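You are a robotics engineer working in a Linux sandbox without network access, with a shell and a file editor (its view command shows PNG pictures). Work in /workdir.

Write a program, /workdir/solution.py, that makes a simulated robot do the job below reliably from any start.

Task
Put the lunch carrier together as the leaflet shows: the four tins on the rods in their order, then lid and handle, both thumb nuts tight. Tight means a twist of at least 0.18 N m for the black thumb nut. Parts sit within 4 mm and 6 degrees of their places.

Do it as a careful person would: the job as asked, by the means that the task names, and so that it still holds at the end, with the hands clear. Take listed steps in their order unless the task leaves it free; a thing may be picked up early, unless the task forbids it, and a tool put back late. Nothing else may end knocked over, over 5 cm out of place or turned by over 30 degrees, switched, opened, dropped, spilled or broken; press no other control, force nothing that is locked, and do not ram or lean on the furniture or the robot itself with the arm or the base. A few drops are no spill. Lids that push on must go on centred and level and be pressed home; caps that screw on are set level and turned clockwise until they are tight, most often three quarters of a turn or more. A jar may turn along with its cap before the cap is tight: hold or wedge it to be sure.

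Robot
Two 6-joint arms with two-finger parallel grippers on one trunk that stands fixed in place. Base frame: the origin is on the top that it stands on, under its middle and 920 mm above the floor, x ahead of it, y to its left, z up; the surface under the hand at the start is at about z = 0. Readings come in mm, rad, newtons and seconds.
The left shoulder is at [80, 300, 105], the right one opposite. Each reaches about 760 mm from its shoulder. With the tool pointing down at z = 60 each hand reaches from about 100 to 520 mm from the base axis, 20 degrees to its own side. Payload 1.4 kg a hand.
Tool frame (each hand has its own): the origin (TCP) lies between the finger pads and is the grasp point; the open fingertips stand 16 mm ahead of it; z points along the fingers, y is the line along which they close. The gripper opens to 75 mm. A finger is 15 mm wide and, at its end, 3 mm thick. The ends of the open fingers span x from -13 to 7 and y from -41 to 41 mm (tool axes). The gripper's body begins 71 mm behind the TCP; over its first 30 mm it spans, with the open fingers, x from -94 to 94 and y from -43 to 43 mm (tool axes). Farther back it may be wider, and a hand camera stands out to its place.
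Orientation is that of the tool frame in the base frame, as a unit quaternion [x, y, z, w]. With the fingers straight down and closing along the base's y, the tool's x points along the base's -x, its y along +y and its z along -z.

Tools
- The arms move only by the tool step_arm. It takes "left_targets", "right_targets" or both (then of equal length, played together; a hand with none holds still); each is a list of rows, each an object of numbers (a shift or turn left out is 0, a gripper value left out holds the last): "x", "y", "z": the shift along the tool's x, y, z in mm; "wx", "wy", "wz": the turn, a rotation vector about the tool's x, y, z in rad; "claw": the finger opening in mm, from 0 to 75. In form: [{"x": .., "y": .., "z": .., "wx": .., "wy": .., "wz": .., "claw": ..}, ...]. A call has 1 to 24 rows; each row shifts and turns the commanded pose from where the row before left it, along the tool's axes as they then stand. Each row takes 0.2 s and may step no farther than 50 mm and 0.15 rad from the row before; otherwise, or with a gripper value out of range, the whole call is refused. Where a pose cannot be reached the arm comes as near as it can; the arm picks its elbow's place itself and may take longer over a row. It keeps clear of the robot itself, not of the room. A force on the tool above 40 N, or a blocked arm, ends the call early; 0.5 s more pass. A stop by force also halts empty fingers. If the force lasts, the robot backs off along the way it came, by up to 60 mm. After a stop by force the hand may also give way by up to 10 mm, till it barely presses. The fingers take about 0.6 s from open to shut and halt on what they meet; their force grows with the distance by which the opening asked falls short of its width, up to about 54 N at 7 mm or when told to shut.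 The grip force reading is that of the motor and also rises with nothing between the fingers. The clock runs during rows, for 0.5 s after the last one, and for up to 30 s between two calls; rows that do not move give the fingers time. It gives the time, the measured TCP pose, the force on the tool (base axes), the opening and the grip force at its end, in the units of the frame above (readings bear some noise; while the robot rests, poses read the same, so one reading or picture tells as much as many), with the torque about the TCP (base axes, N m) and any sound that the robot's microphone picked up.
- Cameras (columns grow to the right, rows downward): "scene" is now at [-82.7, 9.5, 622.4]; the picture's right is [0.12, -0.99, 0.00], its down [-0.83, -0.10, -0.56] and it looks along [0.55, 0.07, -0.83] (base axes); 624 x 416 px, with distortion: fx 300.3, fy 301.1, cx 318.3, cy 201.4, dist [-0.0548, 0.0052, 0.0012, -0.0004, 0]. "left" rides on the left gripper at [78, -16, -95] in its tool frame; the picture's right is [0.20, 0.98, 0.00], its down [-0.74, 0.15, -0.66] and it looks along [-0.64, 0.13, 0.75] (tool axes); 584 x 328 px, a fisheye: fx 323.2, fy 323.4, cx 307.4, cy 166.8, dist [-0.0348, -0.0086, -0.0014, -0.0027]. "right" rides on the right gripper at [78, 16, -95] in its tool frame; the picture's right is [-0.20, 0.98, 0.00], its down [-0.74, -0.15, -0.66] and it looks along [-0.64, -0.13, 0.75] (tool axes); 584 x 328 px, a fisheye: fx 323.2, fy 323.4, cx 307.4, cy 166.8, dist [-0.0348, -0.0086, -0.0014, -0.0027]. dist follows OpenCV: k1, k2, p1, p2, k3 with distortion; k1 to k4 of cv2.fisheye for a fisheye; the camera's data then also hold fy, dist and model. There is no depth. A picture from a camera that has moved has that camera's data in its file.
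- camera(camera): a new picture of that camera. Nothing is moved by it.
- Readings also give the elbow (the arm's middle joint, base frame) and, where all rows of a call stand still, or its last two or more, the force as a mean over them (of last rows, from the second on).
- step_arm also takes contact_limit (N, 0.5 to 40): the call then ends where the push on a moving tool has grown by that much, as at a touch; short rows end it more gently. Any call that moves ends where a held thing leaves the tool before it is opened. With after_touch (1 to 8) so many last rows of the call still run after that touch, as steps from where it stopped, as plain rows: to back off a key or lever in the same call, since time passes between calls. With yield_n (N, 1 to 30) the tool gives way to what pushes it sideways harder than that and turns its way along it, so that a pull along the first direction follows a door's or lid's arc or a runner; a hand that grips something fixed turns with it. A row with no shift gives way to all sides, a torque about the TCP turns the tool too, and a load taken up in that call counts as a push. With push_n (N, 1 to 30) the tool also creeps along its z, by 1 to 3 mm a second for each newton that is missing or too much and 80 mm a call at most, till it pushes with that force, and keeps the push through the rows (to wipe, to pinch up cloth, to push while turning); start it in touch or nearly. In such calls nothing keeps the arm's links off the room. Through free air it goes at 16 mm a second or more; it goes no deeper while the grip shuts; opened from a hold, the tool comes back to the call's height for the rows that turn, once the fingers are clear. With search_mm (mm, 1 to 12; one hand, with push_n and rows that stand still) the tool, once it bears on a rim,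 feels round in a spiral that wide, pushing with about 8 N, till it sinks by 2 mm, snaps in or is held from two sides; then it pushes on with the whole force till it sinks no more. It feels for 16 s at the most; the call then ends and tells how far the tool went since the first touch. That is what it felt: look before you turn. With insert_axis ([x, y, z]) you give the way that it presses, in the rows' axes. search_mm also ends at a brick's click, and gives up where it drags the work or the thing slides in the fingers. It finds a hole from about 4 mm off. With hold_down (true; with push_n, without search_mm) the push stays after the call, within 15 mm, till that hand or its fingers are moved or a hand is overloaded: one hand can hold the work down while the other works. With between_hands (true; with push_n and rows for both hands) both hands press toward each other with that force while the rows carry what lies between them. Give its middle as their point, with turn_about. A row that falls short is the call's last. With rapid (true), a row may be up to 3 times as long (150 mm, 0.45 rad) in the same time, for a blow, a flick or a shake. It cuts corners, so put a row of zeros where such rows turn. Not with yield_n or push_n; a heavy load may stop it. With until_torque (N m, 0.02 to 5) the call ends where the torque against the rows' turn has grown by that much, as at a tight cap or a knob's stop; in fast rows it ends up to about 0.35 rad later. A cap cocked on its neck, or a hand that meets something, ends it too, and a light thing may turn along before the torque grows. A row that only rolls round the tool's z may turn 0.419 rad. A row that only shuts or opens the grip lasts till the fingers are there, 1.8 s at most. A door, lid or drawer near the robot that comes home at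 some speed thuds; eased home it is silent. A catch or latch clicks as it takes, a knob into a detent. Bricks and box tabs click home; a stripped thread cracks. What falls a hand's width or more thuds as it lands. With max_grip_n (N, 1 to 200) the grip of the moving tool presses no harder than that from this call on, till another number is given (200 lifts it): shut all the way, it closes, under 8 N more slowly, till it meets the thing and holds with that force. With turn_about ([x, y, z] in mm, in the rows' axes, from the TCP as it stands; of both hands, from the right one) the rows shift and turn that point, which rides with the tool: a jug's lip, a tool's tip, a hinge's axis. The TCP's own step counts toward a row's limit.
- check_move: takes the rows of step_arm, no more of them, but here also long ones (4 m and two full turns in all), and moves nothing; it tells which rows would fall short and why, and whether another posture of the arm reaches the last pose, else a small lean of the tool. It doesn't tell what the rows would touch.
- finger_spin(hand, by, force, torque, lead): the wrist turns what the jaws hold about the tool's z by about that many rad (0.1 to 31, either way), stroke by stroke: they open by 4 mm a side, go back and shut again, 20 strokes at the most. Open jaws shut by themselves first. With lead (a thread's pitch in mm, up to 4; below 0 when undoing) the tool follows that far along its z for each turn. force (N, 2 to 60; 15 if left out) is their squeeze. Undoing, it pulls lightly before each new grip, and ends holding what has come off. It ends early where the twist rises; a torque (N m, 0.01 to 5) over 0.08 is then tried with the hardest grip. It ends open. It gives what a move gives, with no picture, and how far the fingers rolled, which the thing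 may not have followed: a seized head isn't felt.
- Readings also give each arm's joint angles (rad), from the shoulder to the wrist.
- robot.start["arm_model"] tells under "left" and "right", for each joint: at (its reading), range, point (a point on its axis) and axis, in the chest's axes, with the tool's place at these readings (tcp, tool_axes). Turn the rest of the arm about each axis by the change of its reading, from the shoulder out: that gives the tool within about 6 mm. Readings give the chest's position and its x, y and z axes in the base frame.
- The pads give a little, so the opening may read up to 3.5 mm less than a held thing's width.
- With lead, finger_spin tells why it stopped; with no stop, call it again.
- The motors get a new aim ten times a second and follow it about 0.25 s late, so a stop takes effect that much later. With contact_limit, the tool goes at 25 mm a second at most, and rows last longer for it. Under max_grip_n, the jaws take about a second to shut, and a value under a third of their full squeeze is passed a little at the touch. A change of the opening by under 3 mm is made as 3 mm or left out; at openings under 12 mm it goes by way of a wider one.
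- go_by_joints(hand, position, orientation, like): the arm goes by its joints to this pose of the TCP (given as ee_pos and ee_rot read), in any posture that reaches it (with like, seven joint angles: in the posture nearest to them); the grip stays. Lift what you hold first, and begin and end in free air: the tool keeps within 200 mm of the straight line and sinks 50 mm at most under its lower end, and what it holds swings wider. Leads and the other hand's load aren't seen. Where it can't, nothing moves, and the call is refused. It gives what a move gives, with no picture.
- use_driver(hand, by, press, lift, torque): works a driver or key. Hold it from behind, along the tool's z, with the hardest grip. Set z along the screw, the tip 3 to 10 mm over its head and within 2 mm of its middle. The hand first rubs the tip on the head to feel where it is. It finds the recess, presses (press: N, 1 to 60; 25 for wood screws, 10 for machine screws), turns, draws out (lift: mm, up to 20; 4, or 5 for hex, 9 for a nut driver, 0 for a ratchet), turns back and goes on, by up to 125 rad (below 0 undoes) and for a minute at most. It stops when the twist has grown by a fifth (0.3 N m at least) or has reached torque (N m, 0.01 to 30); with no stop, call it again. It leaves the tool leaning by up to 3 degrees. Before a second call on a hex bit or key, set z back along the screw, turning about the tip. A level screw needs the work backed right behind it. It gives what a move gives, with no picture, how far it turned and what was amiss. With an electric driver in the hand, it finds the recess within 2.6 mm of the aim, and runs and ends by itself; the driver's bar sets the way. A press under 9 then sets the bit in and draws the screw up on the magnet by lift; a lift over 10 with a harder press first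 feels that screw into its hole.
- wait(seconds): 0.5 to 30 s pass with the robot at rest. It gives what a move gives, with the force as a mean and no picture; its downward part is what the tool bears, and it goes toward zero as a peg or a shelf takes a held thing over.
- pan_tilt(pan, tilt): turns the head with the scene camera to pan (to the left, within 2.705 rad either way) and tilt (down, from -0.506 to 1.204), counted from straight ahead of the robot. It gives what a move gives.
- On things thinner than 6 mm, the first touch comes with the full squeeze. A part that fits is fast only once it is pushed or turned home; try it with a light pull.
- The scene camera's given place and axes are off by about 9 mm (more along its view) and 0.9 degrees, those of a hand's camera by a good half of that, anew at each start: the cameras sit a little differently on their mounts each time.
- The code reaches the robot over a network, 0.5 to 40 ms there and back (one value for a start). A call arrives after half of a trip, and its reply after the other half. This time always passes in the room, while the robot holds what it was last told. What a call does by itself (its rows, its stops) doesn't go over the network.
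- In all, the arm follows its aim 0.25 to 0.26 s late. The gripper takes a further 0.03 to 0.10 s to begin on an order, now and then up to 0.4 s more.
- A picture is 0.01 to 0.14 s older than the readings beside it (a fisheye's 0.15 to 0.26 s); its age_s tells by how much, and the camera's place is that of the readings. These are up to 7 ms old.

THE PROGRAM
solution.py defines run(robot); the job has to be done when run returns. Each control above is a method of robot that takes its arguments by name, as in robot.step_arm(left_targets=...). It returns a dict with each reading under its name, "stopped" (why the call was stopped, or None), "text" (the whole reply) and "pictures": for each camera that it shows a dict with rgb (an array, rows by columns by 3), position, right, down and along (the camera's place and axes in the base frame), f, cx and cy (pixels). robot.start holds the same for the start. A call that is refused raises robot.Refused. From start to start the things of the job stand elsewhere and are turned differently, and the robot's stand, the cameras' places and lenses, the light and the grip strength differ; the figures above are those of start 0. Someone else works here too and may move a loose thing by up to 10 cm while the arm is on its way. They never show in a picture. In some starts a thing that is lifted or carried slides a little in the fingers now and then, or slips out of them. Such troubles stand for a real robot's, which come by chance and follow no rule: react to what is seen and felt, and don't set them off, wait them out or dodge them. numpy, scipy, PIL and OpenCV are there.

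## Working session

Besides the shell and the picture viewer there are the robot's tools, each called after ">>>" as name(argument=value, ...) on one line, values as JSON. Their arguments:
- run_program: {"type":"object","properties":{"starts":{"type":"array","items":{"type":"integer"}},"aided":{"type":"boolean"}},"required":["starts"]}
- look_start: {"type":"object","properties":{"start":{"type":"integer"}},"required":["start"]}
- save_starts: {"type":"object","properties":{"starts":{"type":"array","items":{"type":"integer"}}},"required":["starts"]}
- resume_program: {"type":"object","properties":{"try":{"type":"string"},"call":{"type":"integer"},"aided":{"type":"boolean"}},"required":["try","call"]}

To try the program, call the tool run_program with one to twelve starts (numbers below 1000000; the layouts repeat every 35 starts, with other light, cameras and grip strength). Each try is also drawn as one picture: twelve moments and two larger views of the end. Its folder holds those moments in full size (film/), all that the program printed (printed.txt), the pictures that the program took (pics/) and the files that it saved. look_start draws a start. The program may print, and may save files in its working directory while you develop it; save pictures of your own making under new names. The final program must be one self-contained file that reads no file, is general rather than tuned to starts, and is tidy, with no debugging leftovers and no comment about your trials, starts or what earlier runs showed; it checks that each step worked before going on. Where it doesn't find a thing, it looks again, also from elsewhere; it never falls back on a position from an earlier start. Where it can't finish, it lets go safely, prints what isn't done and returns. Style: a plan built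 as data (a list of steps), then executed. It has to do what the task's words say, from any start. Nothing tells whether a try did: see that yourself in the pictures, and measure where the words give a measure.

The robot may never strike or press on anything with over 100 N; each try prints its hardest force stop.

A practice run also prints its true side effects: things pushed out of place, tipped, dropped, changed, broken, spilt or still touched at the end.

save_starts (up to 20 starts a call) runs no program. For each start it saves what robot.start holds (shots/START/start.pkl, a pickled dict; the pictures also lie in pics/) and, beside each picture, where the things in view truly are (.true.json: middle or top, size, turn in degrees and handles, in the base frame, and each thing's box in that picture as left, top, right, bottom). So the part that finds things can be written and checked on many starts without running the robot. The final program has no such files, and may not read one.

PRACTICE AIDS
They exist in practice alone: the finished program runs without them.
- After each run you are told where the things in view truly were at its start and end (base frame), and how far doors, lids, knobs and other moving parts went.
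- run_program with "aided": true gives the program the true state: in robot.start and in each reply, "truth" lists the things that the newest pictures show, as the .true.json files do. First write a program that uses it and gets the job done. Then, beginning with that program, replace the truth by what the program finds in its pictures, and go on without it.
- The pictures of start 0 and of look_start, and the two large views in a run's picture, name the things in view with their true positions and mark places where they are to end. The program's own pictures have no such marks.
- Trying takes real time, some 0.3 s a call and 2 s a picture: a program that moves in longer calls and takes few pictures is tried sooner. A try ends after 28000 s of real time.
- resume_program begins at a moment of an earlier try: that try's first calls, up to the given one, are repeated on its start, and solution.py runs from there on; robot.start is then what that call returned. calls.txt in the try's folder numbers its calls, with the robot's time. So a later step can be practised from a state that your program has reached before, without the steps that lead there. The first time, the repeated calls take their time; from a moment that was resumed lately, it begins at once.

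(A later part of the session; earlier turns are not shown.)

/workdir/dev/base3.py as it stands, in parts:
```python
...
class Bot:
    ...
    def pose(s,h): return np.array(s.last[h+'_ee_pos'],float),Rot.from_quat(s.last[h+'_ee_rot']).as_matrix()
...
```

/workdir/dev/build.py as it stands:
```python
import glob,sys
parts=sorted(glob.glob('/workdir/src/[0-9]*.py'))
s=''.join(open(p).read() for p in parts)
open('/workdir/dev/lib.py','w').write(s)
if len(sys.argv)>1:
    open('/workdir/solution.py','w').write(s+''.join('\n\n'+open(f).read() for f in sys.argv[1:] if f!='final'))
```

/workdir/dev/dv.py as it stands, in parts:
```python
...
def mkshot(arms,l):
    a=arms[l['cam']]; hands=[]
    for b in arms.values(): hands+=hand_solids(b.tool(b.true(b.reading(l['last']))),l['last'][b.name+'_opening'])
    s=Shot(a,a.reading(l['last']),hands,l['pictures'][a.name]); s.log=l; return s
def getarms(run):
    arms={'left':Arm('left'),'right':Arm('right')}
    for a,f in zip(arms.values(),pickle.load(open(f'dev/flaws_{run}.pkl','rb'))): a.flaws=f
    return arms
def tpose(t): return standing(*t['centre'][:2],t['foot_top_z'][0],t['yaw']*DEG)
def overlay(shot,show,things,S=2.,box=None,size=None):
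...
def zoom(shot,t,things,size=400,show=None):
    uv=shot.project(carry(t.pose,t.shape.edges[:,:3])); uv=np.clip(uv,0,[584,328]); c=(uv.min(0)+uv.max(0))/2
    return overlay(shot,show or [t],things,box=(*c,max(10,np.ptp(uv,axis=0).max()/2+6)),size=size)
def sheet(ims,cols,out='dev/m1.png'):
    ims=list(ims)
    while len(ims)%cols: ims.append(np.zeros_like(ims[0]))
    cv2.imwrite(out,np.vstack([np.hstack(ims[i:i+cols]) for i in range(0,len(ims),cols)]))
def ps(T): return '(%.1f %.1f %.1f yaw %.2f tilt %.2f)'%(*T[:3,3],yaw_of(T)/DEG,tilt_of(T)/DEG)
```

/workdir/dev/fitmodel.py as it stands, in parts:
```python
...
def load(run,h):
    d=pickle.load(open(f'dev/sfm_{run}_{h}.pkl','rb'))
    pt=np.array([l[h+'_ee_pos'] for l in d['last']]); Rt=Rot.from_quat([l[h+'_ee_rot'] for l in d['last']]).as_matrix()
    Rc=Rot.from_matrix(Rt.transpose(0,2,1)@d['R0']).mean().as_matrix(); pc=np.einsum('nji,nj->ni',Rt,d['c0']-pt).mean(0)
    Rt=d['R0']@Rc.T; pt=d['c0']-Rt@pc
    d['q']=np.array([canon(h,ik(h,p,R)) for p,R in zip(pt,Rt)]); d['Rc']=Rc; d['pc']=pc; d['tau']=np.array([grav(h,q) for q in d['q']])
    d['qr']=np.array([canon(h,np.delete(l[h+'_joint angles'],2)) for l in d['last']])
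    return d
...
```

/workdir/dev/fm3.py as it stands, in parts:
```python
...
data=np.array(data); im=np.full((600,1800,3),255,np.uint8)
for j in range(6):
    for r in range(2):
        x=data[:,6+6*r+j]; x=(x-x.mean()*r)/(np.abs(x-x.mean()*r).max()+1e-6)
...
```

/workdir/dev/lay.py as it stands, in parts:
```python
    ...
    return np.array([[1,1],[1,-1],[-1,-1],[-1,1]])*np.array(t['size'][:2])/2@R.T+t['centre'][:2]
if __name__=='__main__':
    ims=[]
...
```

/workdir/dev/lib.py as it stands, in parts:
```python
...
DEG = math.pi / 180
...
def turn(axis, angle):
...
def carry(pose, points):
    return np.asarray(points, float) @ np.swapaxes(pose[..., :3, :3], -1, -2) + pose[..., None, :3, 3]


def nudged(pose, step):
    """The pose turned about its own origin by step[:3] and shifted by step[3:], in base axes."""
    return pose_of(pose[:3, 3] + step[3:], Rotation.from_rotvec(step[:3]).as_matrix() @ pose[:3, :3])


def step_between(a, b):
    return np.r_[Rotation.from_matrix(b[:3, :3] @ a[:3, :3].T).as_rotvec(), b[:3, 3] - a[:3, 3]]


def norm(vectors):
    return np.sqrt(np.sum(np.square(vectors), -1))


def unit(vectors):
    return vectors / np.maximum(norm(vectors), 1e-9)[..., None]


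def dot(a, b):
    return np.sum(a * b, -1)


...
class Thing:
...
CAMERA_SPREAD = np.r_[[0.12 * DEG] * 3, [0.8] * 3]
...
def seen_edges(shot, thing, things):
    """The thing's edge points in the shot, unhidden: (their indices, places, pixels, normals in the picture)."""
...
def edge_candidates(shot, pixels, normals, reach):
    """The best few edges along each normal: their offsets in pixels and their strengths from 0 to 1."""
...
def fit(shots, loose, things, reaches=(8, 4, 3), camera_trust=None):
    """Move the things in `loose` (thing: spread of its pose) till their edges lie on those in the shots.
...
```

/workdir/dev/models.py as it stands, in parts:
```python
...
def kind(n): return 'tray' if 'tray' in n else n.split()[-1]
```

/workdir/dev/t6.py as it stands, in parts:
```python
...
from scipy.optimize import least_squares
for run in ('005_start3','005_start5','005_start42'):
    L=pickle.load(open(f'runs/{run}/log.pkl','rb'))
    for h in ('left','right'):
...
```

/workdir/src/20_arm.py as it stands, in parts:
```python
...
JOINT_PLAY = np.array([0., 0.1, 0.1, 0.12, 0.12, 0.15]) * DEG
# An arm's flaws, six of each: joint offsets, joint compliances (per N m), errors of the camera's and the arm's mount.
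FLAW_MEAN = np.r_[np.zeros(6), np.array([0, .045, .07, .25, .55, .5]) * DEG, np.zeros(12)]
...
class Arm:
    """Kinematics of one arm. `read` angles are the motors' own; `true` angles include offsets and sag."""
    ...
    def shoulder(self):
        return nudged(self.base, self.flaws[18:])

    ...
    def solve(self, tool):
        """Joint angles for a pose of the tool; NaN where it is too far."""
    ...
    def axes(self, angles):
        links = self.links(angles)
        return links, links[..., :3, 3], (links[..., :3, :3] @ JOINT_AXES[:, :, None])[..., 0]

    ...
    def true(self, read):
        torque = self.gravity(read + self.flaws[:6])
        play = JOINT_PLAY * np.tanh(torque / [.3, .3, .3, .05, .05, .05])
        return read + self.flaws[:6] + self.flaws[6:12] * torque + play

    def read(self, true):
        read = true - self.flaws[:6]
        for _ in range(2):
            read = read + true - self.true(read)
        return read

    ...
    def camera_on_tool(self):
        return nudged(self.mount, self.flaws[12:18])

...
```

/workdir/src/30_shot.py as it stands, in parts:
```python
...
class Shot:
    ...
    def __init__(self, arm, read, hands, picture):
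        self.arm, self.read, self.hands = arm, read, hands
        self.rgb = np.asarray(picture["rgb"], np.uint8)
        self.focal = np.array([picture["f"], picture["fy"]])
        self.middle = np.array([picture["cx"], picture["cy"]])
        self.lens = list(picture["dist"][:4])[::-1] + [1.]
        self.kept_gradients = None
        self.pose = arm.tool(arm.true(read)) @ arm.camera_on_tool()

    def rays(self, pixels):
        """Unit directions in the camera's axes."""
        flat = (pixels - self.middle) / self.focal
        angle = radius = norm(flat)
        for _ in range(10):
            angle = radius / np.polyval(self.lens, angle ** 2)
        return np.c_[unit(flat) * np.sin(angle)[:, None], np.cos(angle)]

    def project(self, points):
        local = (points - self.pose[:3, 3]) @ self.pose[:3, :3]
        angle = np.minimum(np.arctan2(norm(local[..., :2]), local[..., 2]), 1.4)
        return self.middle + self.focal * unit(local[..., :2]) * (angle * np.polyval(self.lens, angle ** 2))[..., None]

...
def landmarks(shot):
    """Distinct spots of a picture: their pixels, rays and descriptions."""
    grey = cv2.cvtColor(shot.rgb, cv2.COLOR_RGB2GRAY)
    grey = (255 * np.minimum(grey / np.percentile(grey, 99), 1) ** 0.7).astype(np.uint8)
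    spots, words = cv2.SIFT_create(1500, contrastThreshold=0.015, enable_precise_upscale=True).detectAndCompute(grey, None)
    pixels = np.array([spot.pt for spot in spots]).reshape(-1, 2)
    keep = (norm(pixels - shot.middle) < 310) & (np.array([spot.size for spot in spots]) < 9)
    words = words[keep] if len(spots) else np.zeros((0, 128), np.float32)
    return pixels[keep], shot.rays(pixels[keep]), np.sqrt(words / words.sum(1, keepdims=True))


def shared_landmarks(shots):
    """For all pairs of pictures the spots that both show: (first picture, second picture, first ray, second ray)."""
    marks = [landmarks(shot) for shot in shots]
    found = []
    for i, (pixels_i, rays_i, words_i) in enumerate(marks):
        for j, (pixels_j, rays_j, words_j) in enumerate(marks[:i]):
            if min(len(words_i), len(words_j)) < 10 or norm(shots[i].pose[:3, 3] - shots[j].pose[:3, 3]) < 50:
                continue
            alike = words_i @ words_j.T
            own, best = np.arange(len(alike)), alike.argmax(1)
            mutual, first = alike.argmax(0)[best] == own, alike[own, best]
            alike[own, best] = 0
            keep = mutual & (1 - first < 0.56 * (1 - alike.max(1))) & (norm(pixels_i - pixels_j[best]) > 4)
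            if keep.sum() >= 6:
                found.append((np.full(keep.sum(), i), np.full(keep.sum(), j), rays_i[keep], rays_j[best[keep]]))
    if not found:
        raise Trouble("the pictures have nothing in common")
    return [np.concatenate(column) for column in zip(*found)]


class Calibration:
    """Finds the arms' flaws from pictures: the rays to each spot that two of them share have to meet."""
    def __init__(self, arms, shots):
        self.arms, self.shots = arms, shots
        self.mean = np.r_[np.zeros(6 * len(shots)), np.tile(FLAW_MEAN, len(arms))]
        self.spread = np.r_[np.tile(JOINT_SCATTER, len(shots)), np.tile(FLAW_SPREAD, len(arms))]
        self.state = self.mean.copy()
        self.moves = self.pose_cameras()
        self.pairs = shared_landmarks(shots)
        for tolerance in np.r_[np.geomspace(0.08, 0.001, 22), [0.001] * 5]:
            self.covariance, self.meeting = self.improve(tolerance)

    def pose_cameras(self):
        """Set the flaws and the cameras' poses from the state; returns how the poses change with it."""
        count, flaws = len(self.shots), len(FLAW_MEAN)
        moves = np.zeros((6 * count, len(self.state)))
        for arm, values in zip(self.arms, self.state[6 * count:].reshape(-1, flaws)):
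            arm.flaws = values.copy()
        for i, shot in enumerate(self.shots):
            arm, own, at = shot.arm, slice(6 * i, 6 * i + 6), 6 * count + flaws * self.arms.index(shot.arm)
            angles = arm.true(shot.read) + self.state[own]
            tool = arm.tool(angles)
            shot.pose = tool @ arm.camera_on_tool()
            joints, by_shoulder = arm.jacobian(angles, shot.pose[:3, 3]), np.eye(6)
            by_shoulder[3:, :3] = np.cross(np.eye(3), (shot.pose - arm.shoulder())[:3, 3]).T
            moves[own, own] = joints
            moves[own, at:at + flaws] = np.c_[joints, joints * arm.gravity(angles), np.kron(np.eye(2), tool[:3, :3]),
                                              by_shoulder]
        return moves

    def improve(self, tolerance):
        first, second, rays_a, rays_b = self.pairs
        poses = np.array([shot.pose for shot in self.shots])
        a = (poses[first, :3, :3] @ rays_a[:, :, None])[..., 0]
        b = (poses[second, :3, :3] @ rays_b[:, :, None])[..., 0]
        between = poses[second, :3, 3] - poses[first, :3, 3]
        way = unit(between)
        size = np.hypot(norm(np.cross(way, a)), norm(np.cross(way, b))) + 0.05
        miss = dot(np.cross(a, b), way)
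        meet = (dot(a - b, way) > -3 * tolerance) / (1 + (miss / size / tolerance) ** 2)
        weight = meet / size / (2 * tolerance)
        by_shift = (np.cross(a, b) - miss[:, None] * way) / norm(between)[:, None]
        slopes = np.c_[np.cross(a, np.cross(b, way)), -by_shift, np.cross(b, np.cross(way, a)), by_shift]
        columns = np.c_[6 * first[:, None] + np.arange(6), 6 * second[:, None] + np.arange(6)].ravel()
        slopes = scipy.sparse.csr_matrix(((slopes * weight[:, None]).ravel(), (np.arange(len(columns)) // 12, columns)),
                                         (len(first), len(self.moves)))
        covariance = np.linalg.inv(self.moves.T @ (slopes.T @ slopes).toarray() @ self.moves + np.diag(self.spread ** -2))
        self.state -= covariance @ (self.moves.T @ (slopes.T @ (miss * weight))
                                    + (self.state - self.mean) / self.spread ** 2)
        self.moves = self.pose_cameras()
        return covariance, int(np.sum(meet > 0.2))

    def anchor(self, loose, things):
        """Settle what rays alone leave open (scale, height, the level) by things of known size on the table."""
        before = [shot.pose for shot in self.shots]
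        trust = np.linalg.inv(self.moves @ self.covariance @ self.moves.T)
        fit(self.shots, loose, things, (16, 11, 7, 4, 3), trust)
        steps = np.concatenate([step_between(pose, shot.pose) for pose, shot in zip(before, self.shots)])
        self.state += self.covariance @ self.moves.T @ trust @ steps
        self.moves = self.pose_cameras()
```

```bash
cd /workdir; python3 - <<'E'
p='/workdir/src/20_arm.py'; s=open(p).read()
a=s.index("# An arm's flaws"); b=s.index("JOINT_SCATTER")
s=s[:a]+'''# An arm's flaws: joint offsets, joint compliances (per N m), errors of the camera's mount and of the arm's own mount,
# errors of the lens (the share of its focal length, and its middle in pixels).
OFFSETS, COMPLIANCES, CAMERA_MOUNT, ARM_MOUNT, LENS = [slice(at, at + 6) for at in range(0, 30, 6)]
FLAW_MEAN = np.r_[np.zeros(6), np.array([0, .045, .07, .25, .55, .5]) * DEG, np.zeros(15)]
FLAW_SPREAD = np.r_[np.array([.7, .7, .7, 3, 3, 3, .001, .02, .03, .1, .2, .25, .5, .5, .5]) * DEG, 4, 4, 4,
                    np.array([.7, .7, .001]) * DEG, 10, 4, 3, 0.005, 1.5, 1.5]
'''+s[b:]
s=s.replace("self.flaws[18:]","self.flaws[ARM_MOUNT]").replace("self.flaws[12:18]","self.flaws[CAMERA_MOUNT]").replace("self.flaws[6:12]","self.flaws[COMPLIANCES]").replace("self.flaws[:6]","self.flaws[OFFSETS]")
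open(p,'w').write(s)
p='/workdir/src/30_shot.py'; s=open(p).read()
s=s.replace('''        self.focal = np.array([picture["f"], picture["fy"]])
        self.middle = np.array([picture["cx"], picture["cy"]])
        self.lens = list(picture["dist"][:4])[::-1] + [1.]
''','''        self.told_lens = np.array([[picture["f"], picture["fy"]], [picture["cx"], picture["cy"]]])
        self.bend = list(picture["dist"][:4])[::-1] + [1.]
''')
s=s.replace('''    def rays(self, pixels):
        """Unit directions in the camera's axes."""
        flat = (pixels - self.middle) / self.focal
''','''    def lens(self, change=0.):
        errors = self.arm.flaws[LENS] + change
        return self.told_lens[0] * (1 + errors[0]), self.told_lens[1] + errors[1:]

    def rays(self, pixels, lens_change=0.):
        """Unit directions in the base's axes."""
        focal, middle = self.lens(lens_change)
        flat = (pixels - middle) / focal
''')
s=s.replace("np.polyval(self.lens,","np.polyval(self.bend,").replace("range(10):\n            angle","range(6):\n            angle")
s=s.replace("np.cos(angle)]\n","np.cos(angle)] @ self.pose[:3, :3].T\n")
s=s.replace("        return self.middle + self.focal * unit","        focal, middle = self.lens()\n        return middle + focal * unit")
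s=s.replace("their pixels, rays and descriptions","their pixels and descriptions").replace("norm(pixels - shot.middle)","norm(pixels - shot.lens()[1])")
s=s.replace("return pixels[keep], shot.rays(pixels[keep]), np","return pixels[keep], np")
s=s.replace("first ray, second ray","first pixel, second pixel").replace("rays_i, words_i","words_i").replace("rays_j, words_j","words_j").replace("rays_i[keep], rays_j[best[keep]]","pixels_i[keep], pixels_j[best[keep]]")
a=s.index("    def improve("); b=s.index("    def anchor(")
s=s[:a]+'''    def rays(self, owners, pixels):
        """The rays through pixels of the given shots, their origins, and how they turn with each arm's lens errors."""
        rays, eyes = np.zeros((2, len(pixels), 3))
        turns = np.zeros((len(pixels), len(self.arms), 3, 3))
        for i, shot in enumerate(self.shots):
            own = owners == i
            rays[own], eyes[own] = shot.rays(pixels[own]), shot.pose[:3, 3]
            for k, change in enumerate(1e-4 * np.eye(3)):
                turns[own, self.arms.index(shot.arm), k] = np.cross(rays[own], shot.rays(pixels[own], change)) / 1e-4
        return rays, eyes, turns.reshape(len(pixels), -1, 3)

    def improve(self, tolerance):
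        first, second, pixels_a, pixels_b = self.pairs
        (a, eye_a, lens_a), (b, eye_b, lens_b) = self.rays(first, pixels_a), self.rays(second, pixels_b)
        way = unit(eye_b - eye_a)
        size = np.hypot(norm(np.cross(way, a)), norm(np.cross(way, b))) + 0.05
        miss = dot(np.cross(a, b), way)
        meet = (dot(a - b, way) > -3 * tolerance) / (1 + (miss / size / tolerance) ** 2)
        weight = meet / size / (2 * tolerance)
        by_a, by_b = np.cross(a, np.cross(b, way)), np.cross(b, np.cross(way, a))
        by_shift = (np.cross(a, b) - miss[:, None] * way) / norm(eye_b - eye_a)[:, None]
        by_lens = dot(lens_a, by_a[:, None]) + dot(lens_b, by_b[:, None])
        lenses = np.concatenate([6 * len(self.shots) + len(FLAW_MEAN) * (k + 1) - [3, 2, 1] for k in np.arange(len(self.arms))])
        moves = np.vstack([self.moves, np.eye(len(self.state))[lenses]])
        columns = np.c_[6 * first[:, None] + np.arange(6), 6 * second[:, None] + np.arange(6),
                        np.tile(len(self.moves) + np.arange(len(lenses)), (len(first), 1))]
        slopes = np.c_[by_a, -by_shift, by_b, by_shift, by_lens] * weight[:, None]
        slopes = scipy.sparse.csr_matrix((slopes.ravel(), (np.indices(columns.shape)[0].ravel(), columns.ravel())),
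                                         (len(first), len(moves)))
        covariance = np.linalg.inv(moves.T @ (slopes.T @ slopes).toarray() @ moves + np.diag(self.spread ** -2))
        self.state -= covariance @ (moves.T @ (slopes.T @ (miss * weight)) + (self.state - self.mean) / self.spread ** 2)
        self.moves = self.pose_cameras()
        return covariance, int(np.sum(meet > 0.2))

'''+s[b:]
s=s.replace("moves[own, at:at + flaws] = np.c_","moves[own, at:at + LENS.start] = np.c_")
open(p,'w').write(s)
E
cat > dev/t2.py <<'E'
from dv import *
import models
def align(A,B):
    a,b=A-A.mean(0),B-B.mean(0); t=math.atan2((a[:,0]*b[:,1]-a[:,1]*b[:,0]).sum(),(a*b).sum()); G=turn(Z,t); G[:2,3]=B.mean(0)-G[:2,:2]@A.mean(0); return G
def show(arms):
    for a in arms.values(): print('  ',a.flaws[:6]/DEG,a.flaws[7:11]/DEG,a.flaws[12:15]/DEG,a.flaws[15:18],a.flaws[18:20]/DEG,a.flaws[21:24],a.flaws[24:]*[100,1,1])
if __name__=='__main__':
  for run in ('005_start3','005_start5','005_start42'):
    L=pickle.load(open(f'runs/{run}/log.pkl','rb'))
    for sub in (slice(0,None,2),slice(1,None,4)):
        arms={'left':Arm('left'),'right':Arm('right')}; E=[]
        for a in arms: E+=[l for l in L if l['cam']==a and l['tag']=='cal'][sub]
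        shots=[mkshot(arms,l) for l in E]
        t=time.time(); C=Calibration(list(arms.values()),shots); print(run,len(shots),C.meeting,len(C.pairs[0]),'%.1fs'%(time.time()-t))
        T={}
        for l in L:
            for t in l.get('truth',[]):
                if models.kind(t['name']) in ('tin','frame','lid'): T[t['name']]=t
        things=[Thing(t['name'],getattr(models,models.kind(t['name']))(),tpose(t)) for t in T.values()]
        for s,l in zip(shots,E): s.hands=mkshot(arms,l).hands
        def rep():
            P=np.array([t.pose[:3,3] for t in things]); Q=np.array([tpose(t)[:3,3] for t in T.values()]); G=align(P[:,:2],Q[:,:2])
            print('   gauge',ps(G),'err',(carry(G,P)-Q).T.round(1).tolist(),np.array([t.support[0] for t in things]))
        fit(shots,{t:np.r_[1e-5,1e-5,.03,8,8,5] for t in things},things,reaches=(20,16,12,8,4,3)); rep(); C.pose_cameras()
        for t,u in zip(things,T.values()): t.pose[2,3]=u['foot_top_z'][0]
        C.anchor({t:np.r_[1e-5,1e-5,.03,8,8,.3] for t in things},things); show(arms); rep()
        if sub.step==2: pickle.dump([a.flaws for a in arms.values()],open(f'dev/flaws_{run}.pkl','wb')); pickle.dump((shots,things,np.linalg.inv(C.moves@C.covariance@C.moves.T)),open(f'/tmp/anch_{run}.pkl','wb'))
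E
python3 dev/build.py; python3 dev/t2.py
```

```text
005_start3 46 16726 31619 11.9s
   gauge (-4.2 -0.7 0.0 yaw 0.67 tilt 0.00) err [[0.4, 0.7, -0.1, -1.1, -0.0, 0.2], [-0.5, 0.9, -1.8, 2.4, 0.7, -1.7], [-5.4, -9.6, -4.6, -7.2, -7.6, -3.9]] [0.62 0.72 0.67 0.69 0.7  0.68]
   [ 0.25  0.21 -0.15 -2.35 -3.54  4.71] [0.07 0.08 0.33 0.53] [-0.19  0.07 -0.  ] [-5.08  4.61  1.74] [ 0.45 -0.92] [-0.46  1.45  3.35] [0.09 0.33 0.42]
   [-0.26  0.18 -0.44 -0.48 -1.43  1.19] [0.05 0.06 0.26 0.53] [-0.04 -0.21 -0.11] [-1.25  4.07  5.75] [ 0.34 -0.61] [-0.6  -1.68 -1.07] [0.04 0.66 0.31]
   gauge (-4.3 -0.8 0.0 yaw 0.66 tilt 0.00) err [[0.4, 0.7, -0.3, -1.1, -0.0, 0.3], [-0.2, 1.2, -2.6, 2.3, 1.4, -2.2], [0.8, -0.5, -1.2, 0.2, -0.1, 0.8]] [0.65 0.71 0.63 0.68 0.63 0.69]
005_start3 22 3105 5991 3.1s
   gauge (-3.9 -0.0 0.0 yaw 0.66 tilt 0.00) err [[0.4, 0.2, -0.3, -1.1, 0.5, 0.3], [0.5, 0.3, -1.1, 1.8, 0.2, -1.6], [-2.6, -7.9, -2.2, -5.1, -5.8, -2.1]] [0.64 0.72 0.69 0.55 0.63 0.56]
   [ 0.27  0.16 -0.31 -2.09 -3.6   4.8 ] [0.04 0.07 0.31 0.54] [-0.02  0.16  0.01] [-5.79  4.47  2.91] [ 0.43 -0.82] [-0.76  2.19  2.05] [ 0.04 -0.18 -0.29]
   [-0.27  0.18 -0.4  -0.48 -1.43  1.3 ] [0.03 0.06 0.28 0.45] [ 0.06 -0.13 -0.11] [-1.06  4.23  6.83] [ 0.28 -0.58] [-1.39 -2.33 -0.57] [-0.05  0.01 -0.48]
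   gauge (-4.2 0.0 0.0 yaw 0.63 tilt 0.00) err [[0.6, -0.2, -0.4, -0.9, 0.4, 0.5], [0.2, 1.1, -2.6, 2.8, 1.4, -2.9], [0.4, -0.2, -0.5, 0.1, -0.2, 0.4]] [0.66 0.68 0.63 0.51 0.61 0.6 ]
005_start5 46 19385 33591 10.5s
   gauge (-9.0 1.5 0.0 yaw 1.01 tilt 0.00) err [[0.3, 0.4, -0.9, -0.9, 0.7, 0.3], [-1.0, 2.0, -1.7, 1.4, 0.9, -1.6], [-3.6, -9.4, -1.8, -6.9, -7.3, -0.3]] [0.64 0.68 0.68 0.67 0.63 0.64]
   [-0.21 -0.4  -0.1  -5.03 -2.96 -1.86] [0.04 0.06 0.32 0.5 ] [-0.16 -0.19  0.01] [ 0.12 -1.96  0.11] [ 0.5  -0.24] [-5.87  2.14  3.31] [-0.01  0.83  0.26]
   [-0.05  0.53 -0.54  0.54 -2.37 -2.26] [0.04 0.06 0.29 0.53] [ 0.07 -0.02 -0.13] [6.77 2.92 1.38] [ 0.27 -1.2 ] [ 5.65 -2.46 -3.07] [-0.07  0.4   0.16]
   gauge (-9.0 1.5 0.0 yaw 0.99 tilt 0.00) err [[0.3, 0.0, -1.2, -0.5, 0.7, 0.6], [-0.8, 1.8, -1.9, 1.5, 1.2, -1.8], [0.9, -0.6, -1.2, -0.1, -0.3, 1.3]] [0.66 0.68 0.66 0.67 0.62 0.66]
005_start5 22 3261 6284 3.4s
   gauge (-8.1 1.5 0.0 yaw 1.05 tilt 0.00) err [[-0.6, 1.3, -0.5, -1.0, 0.2, 0.6], [-1.6, 1.6, 0.1, 0.5, -0.4, -0.2], [-2.9, -9.7, 0.5, -6.1, -7.6, 1.0]] [0.72 0.67 0.66 0.59 0.65 0.6 ]
   [-0.22 -0.68 -0.61 -4.53 -3.04 -1.94] [0.06 0.07 0.32 0.55] [-0.13 -0.04  0.01] [-0.48 -1.97  0.72] [ 0.82 -0.2 ] [-6.67  0.44  0.85] [ 0.01  0.84 -0.56]
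   [-0.15  0.21 -0.12  0.37 -2.3  -2.3 ] [0.05 0.07 0.25 0.47] [ 0.15 -0.1  -0.11] [6.83 2.43 1.48] [ 0.39 -1.22] [ 5.66 -0.54 -4.02] [-0.03 -0.06  0.3 ]
   gauge (-8.4 1.8 0.0 yaw 0.98 tilt 0.00) err [[0.1, 0.2, -0.8, -0.5, 0.4, 0.5], [-0.8, 0.8, 0.0, 0.3, -0.4, 0.1], [0.2, -0.2, -0.2, 0.4, -0.4, 0.3]] [0.7  0.63 0.64 0.57 0.62 0.71]
005_start42 46 14739 29250 10.5s
   gauge (6.1 -0.3 0.0 yaw 0.19 tilt 0.00) err [[0.1, 1.0, -0.3, -1.3, 0.1, 0.3], [-0.1, 1.4, -1.6, 1.4, 0.7, -1.9], [-3.4, -6.1, -1.1, -2.4, -4.2, -1.3]] [0.59 0.7  0.68 0.64 0.67 0.51]
   [-0.05  0.33 -0.26 -0.11 -0.53 -1.45] [0.05 0.07 0.24 0.43] [-0.87 -0.23  0.08] [ 1.98 -3.75 -2.9 ] [ 0.29 -0.91] [-4.41  2.06  0.98] [-0.02  0.24 -0.25]
   [-0.11  0.11 -0.62  2.68 -0.65  1.35] [0.04 0.06 0.28 0.56] [-0.44 -0.61  0.07] [-2.13 -1.17  1.67] [ 0.07 -0.58] [ 3.33 -2.18 -4.66] [ 0.03  0.11 -0.26]
   gauge (5.8 -0.1 0.0 yaw 0.15 tilt 0.00) err [[0.5, 0.6, -0.6, -1.1, -0.1, 0.6], [-0.1, 1.5, -2.3, 2.1, 1.3, -2.6], [0.5, -0.6, -0.9, 0.3, -0.2, 1.0]] [0.59 0.69 0.68 0.68 0.65 0.52]
005_start42 22 3028 6169 2.9s
   gauge (6.3 0.2 0.0 yaw 0.15 tilt 0.00) err [[1.7, 0.5, -1.1, -1.4, 0.2, 0.2], [-0.6, 2.0, -1.0, -0.2, 1.3, -1.5], [-6.9, -7.3, -7.1, -2.8, -6.3, -0.3]] [0.65 0.7  0.71 0.68 0.63 0.48]
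   [-0.19  0.51 -0.54  0.02 -0.36 -1.57] [0.06 0.07 0.21 0.56] [-0.8  -0.35  0.06] [ 1.98 -3.54 -2.13] [ 0.3  -0.98] [-6.11  0.07  1.42] [ 0.03 -0.24  0.35]
   [-0.11 -0.27 -0.1   2.49 -0.69  1.38] [0.05 0.07 0.25 0.48] [-0.51 -0.53  0.07] [-1.72 -1.09  2.67] [ 0.22 -0.42] [ 4.09 -0.21 -2.93] [-0.03  0.25 -1.11]
   gauge (5.8 0.5 0.0 yaw 0.07 tilt 0.00) err [[1.0, 0.3, 0.1, -1.3, -0.1, 0.1], [-2.0, 0.6, 1.7, 0.6, 0.3, -1.2], [-0.0, -0.1, -0.3, 0.5, -0.5, 0.4]] [0.65 0.72 0.61 0.73 0.62 0.51]
```

```bash
cd /workdir; python3 - <<'E'
p='/workdir/src/20_arm.py'; s=open(p).read()
a=s.index("# An arm's flaws"); b=s.index("JOINT_SCATTER")
s=s[:a]+'''# An arm's flaws: joint offsets, joint compliances (per N m), errors of the camera's mount and of the arm's own mount.
OFFSETS, COMPLIANCES, CAMERA_MOUNT, ARM_MOUNT = [slice(at, at + 6) for at in range(0, 24, 6)]
FLAW_MEAN = np.r_[np.zeros(6), np.array([0, .045, .07, .28, .52, .5]) * DEG, np.zeros(12)]
FLAW_SPREAD = np.r_[np.array([.7, .7, .7, 3, 3, 3, .001, .02, .03, .1, .2, .25, .5, .5, .5]) * DEG, 4, 4, 4,
                    np.array([.7, .7, .001]) * DEG, 10, 4, 3]
'''+s[b:]
open(p,'w').write(s)
p='/workdir/src/30_shot.py'; s=open(p).read()
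s=s.replace('''        self.told_lens = np.array([[picture["f"], picture["fy"]], [picture["cx"], picture["cy"]]])
''','''        self.focal, self.middle = np.array([[picture["f"], picture["fy"]], [picture["cx"], picture["cy"]]])
''')
a=s.index("    def lens(self"); b=s.index("        angle = radius = norm(flat)")
s=s[:a]+'''    def rays(self, pixels):
        """Unit directions in the camera's axes."""
        flat = (pixels - self.middle) / self.focal
'''+s[b:]
s=s.replace("np.cos(angle)] @ self.pose[:3, :3].T\n","np.cos(angle)]\n")
s=s.replace("        focal, middle = self.lens()\n        return middle + focal * unit","        return self.middle + self.focal * unit")
s=s.replace("their pixels and descriptions","their pixels, rays and descriptions").replace("norm(pixels - shot.lens()[1])","norm(pixels - shot.middle)")
s=s.replace("return pixels[keep], np","return pixels[keep], shot.rays(pixels[keep]), np")
s=s.replace("first pixel, second pixel","first ray, second ray").replace("(pixels_i, words_i)","(pixels_i, rays_i, words_i)").replace("(pixels_j, words_j)","(pixels_j, rays_j, words_j)").replace("pixels_i[keep], pixels_j[best[keep]]","rays_i[keep], rays_j[best[keep]]")
a=s.index("    def rays(self, owners"); b=s.index("    def anchor(")
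s=s[:a]+'''    def improve(self, tolerance):
        first, second, rays_a, rays_b = self.pairs
        poses = np.array([shot.pose for shot in self.shots])
        a = (poses[first, :3, :3] @ rays_a[:, :, None])[..., 0]
        b = (poses[second, :3, :3] @ rays_b[:, :, None])[..., 0]
        between = poses[second, :3, 3] - poses[first, :3, 3]
        way = unit(between)
        size = np.hypot(norm(np.cross(way, a)), norm(np.cross(way, b))) + 0.05
        miss = dot(np.cross(a, b), way)
        meet = (dot(a - b, way) > -3 * tolerance) / (1 + (miss / size / tolerance) ** 2)
        weight = meet / size / (2 * tolerance)
        by_shift = (np.cross(a, b) - miss[:, None] * way) / norm(between)[:, None]
        slopes = np.c_[np.cross(a, np.cross(b, way)), -by_shift, np.cross(b, np.cross(way, a)), by_shift]
        columns = np.c_[6 * first[:, None] + np.arange(6), 6 * second[:, None] + np.arange(6)].ravel()
        slopes = scipy.sparse.csr_matrix(((slopes * weight[:, None]).ravel(), (np.arange(len(columns)) // 12, columns)),
                                         (len(first), len(self.moves)))
        covariance = np.linalg.inv(self.moves.T @ (slopes.T @ slopes).toarray() @ self.moves + np.diag(self.spread ** -2))
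        self.state -= covariance @ (self.moves.T @ (slopes.T @ (miss * weight))
                                    + (self.state - self.mean) / self.spread ** 2)
        self.moves = self.pose_cameras()
        return covariance, int(np.sum(meet > 0.2))

'''+s[b:]
s=s.replace("moves[own, at:at + LENS.start] = np.c_","moves[own, at:at + flaws] = np.c_")
open(p,'w').write(s)
E
sed -i 's/,a.flaws\[24:\]\*\[100,1,1\]//' dev/t2.py
cat > dev/dims.py <<'E'
from dv import *
import models, inspect
DIM={k:{n:p.default for n,p in inspect.signature(getattr(models,k)).parameters.items()} for k in ('tin','frame','lid','handle','nut','tray')}
def surf(edges,pose,eye):
    points, tangents = carry(pose, edges[:, :3]), edges[:, 3:6] @ pose[:3, :3].T
    return points+edges[:,6:]*unit(np.cross(tangents,unit(points-eye)))
def fitdims(shots,loose,things,trust=None,reaches=(8,6,4,3,3),sig=1.5,fixed=('X',),start=None):
    names=[(k,n) for k in sorted({models.kind(t.name) for t in loose}) for n in DIM[k] if n not in fixed]
    movers=list(loose)+shots; start=start or [m.pose for m in movers]; N=6*len(movers); d0=np.array([DIM[k][n] for k,n in names])
    prior=np.diag(np.concatenate(list(loose.values())+[CAMERA_SPREAD]*len(shots)+[[sig]*len(names)])**-2.)
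    if trust is not None: prior[6*len(loose):N,6*len(loose):N]=trust
    for reach in reaches:
        S={k:getattr(models,k)(**DIM[k]) for k in DIM}; V={}
        for k,n in names:
            for e in (1e-3,-1e-3):
                s=getattr(models,k)(**{**DIM[k],n:DIM[k][n]+e})
                if s.edges.shape==S[k].edges.shape and np.abs(s.edges-S[k].edges).max()<.1: V[k,n]=(s.edges,e)
        for t in things: t.shape=S[models.kind(t.name)]
        A,O,W=[],[],[]
        for s,shot in enumerate(shots,len(loose)):
            for t,th in enumerate(loose):
                i,P,uv,nr=seen_edges(shot,th,things)
                if not len(i): continue
                bs=dot(shot.project(P+.1*np.eye(3)[:,None])-uv,nr).T/.1; a=np.zeros((len(i),N+len(names)),np.float32)
                for k,sg in ((t,1),(s,-1)): a[:,6*k:6*k+6]=sg*np.c_[np.cross(P-movers[k].pose[:3,3],bs),bs]
                P0=surf(th.shape.edges[i],th.pose,shot.pose[:3,3])
                for j,key in enumerate(names):
                    if key[0]==models.kind(th.name) and key in V: a[:,N+j]=dot(surf(V[key][0][i],th.pose,shot.pose[:3,3])-P0,bs)/V[key][1]
                o,w=edge_candidates(shot,uv,nr,reach); A.append(scipy.sparse.csr_matrix(a)); O.append(o); W.append(w)
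        A=scipy.sparse.vstack(A).tocsr().astype(float); O,W=np.concatenate(O),np.concatenate(W)
        moved=np.concatenate([step_between(a,m.pose) for a,m in zip(start,movers)]+[np.array([DIM[k][n] for k,n in names])-d0]); step=np.zeros(len(prior))
        for blur in np.geomspace(reach/2.5,max(.5,reach/10),15):
            l=W*np.exp(-.5*((O-(A@step)[:,None])/blur)**2); l/=l.sum(1,keepdims=True)+.15; tr=.3/(blur**2+.3)
            H=tr*(A.T@A.multiply(l.sum(1)[:,None])).toarray()+prior; step=np.linalg.solve(H,tr*(A.T@dot(l,O))-prior@moved)
        for m,d in zip(movers,step[:N].reshape(-1,6)): m.pose=nudged(m.pose,d)
        for (k,n),d in zip(names,step[N:]): DIM[k][n]+=d
    sd=np.sqrt(np.diag(np.linalg.inv(H)))[N:]
    for k in sorted({k for k,_ in names}): print('  ',k,' '.join(f'{n}={DIM[k][n]:.2f}'+('?' if e>.3 else '') for (kk,n),e in zip(names,sd) if kk==k))
if __name__=='__main__':
  from t2 import align
  for run in ('005_start3','005_start5','005_start42'):
    L=pickle.load(open(f'runs/{run}/log.pkl','rb')); shots,_,trust=pickle.load(open(f'/tmp/anch_{run}.pkl','rb'))
    T={}
    for l in L:
        for t in l.get('truth',[]):
            if models.kind(t['name']) in ('tin','frame','lid','handle','nut','tray'): T[t['name'],round(t['centre'][0]/20) if 'nut' in t['name'] else 0]=t
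    G=align(np.array([tpose(T[t.name,0])[:2,3] for t in _]),np.array([t.pose[:2,3] for t in _]))
    things=[Thing(t['name'],None,G@tpose(t)) for t in T.values()]; p0=[t.pose for t in things]
    fitdims(shots,{t:np.r_[1e-5,1e-5,.01,2,2,.02] for t in things},things,trust)
    P=np.array([t.pose[:3,3] for t in things]); Q=np.array([tpose(t)[:3,3] for t in T.values()]); G=align(P[:,:2],Q[:,:2]); print([t.name[:5] for t in things],(carry(G,P)-Q).T.round(1)[:2])
    if run=='005_start3':
        ims=[]
        for t in things:
            if 'tray' in t.name or t.name[:3] in ('whi','gre'): continue
            sc=[len(seen_edges(s,t,things)[0])/norm(s.pose[:3,3]-t.pose[:3,3]) for s in shots]
            ims+=[zoom(shots[i],t,things,380) for i in np.argsort(sc)[::-1][[0,3]]]
        sheet(ims,5)
E
python3 dev/build.py; python3 dev/t2.py > /dev/null; python3 dev/dims.py
```

```text
   frame R=58.86 h=3.10? tw=12.42 tl=93.01 rr=2.85 rt=1.85 zt=210.00? top=220.00? Ri=59.80 zi=6.34? ti=0.00
   handle gr=9.77 gz=50.42? sx=40.37 sw=11.97 top=59.65? fz=3.19? so=11.68 si=4.00 s1=4.10?
   lid R=61.94 z=6.60? kr=10.50 k0=18.55? k1=28.43? so=8.85 si=3.92 s0=4.33? s1=11.97? bw=5.93 bz=10.96?
   nut R=13.51 h=14.98? R0=8.59 z0=5.79? zb=-0.83?
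   tin R=60.12 Rb=59.93 zb=46.55? tb=0.00 z0=3.42? so=8.59 si=8.56 s0=14.54? s1=46.48? bw=6.00?
   tray a=163.65 b=178.22 z=11.89? t=0.00
['lunch', 'blue ', 'white', 'red s', 'green', 'lunch', 'carry', 'black', 'black', 'carri', 'food '] [[ 0.4 -0.2  0.1 -0.4 -0.1  0.2 -0.2  0.1 -0.1 -0.3  0.5]
 [ 0.2  0.3 -0.9  0.9  0.3 -0.7 -0.6 -0.9 -0.4  0.6  1.1]]
   frame R=59.77 h=2.88? tw=13.27 tl=92.66 rr=2.81 rt=1.85? zt=210.00? top=220.00? Ri=59.81 zi=6.44? ti=0.00
   handle gr=9.66 gz=49.87? sx=39.53 sw=12.22 top=59.45? fz=3.04? so=11.85 si=4.06 s1=3.94?
   lid R=61.98 z=6.19? kr=10.51 k0=18.08? k1=27.87? so=8.70 si=4.14 s0=11.72? s1=11.78? bw=5.85 bz=10.91?
   nut R=13.46 h=14.62? R0=9.57? z0=5.26? zb=-0.83?
   tin R=60.02 Rb=60.13 zb=46.53? tb=0.00 z0=3.03? so=8.78 si=8.79 s0=12.65? s1=46.24? bw=6.00?
   tray a=163.74 b=178.61 z=11.77? t=-0.00
['lunch', 'blue ', 'white', 'red s', 'green', 'lunch', 'carry', 'black', 'black', 'carri', 'food '] [[ 0.4 -0.  -0.5  0.1  0.4  0.4 -0.1 -0.1  0.2 -0.6 -0.3]
 [-0.3  0.8 -0.6  0.9  0.7 -0.7 -0.4 -0.9 -1.   0.6  0.9]]
   frame R=57.39 h=4.01? tw=13.01 tl=93.08 rr=2.74 rt=1.85? zt=210.00? top=220.00? Ri=59.63 zi=6.61? ti=0.00
   handle gr=9.68 gz=50.35? sx=39.77 sw=12.07 top=60.00? fz=3.58? so=11.84 si=3.78 s1=4.44?
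   lid R=61.94 z=6.60? kr=10.18 k0=18.67? k1=28.75? so=8.86 si=3.86 s0=11.99? s1=12.06? bw=5.95 bz=11.03?
   nut R=13.45 h=14.94? R0=11.81? z0=6.03? zb=-0.83?
   tin R=60.22 Rb=59.87 zb=46.57? tb=-0.00 z0=3.59? so=8.71 si=8.77 s0=6.22? s1=46.52? bw=6.00?
   tray a=163.93 b=178.27 z=11.28? t=-0.00
['lunch', 'blue ', 'white', 'red s', 'green', 'lunch', 'carry', 'black', 'black', 'carri', 'food '] [[ 0.1 -0.   0.  -0.4 -0.1 -0.2 -0.2  0.6  0.4 -0.4  0.1]
 [ 0.2 -0.1  0.2  0.5  0.3 -0.7 -0.6 -0.  -0.6 -0.7  1.6]]
```

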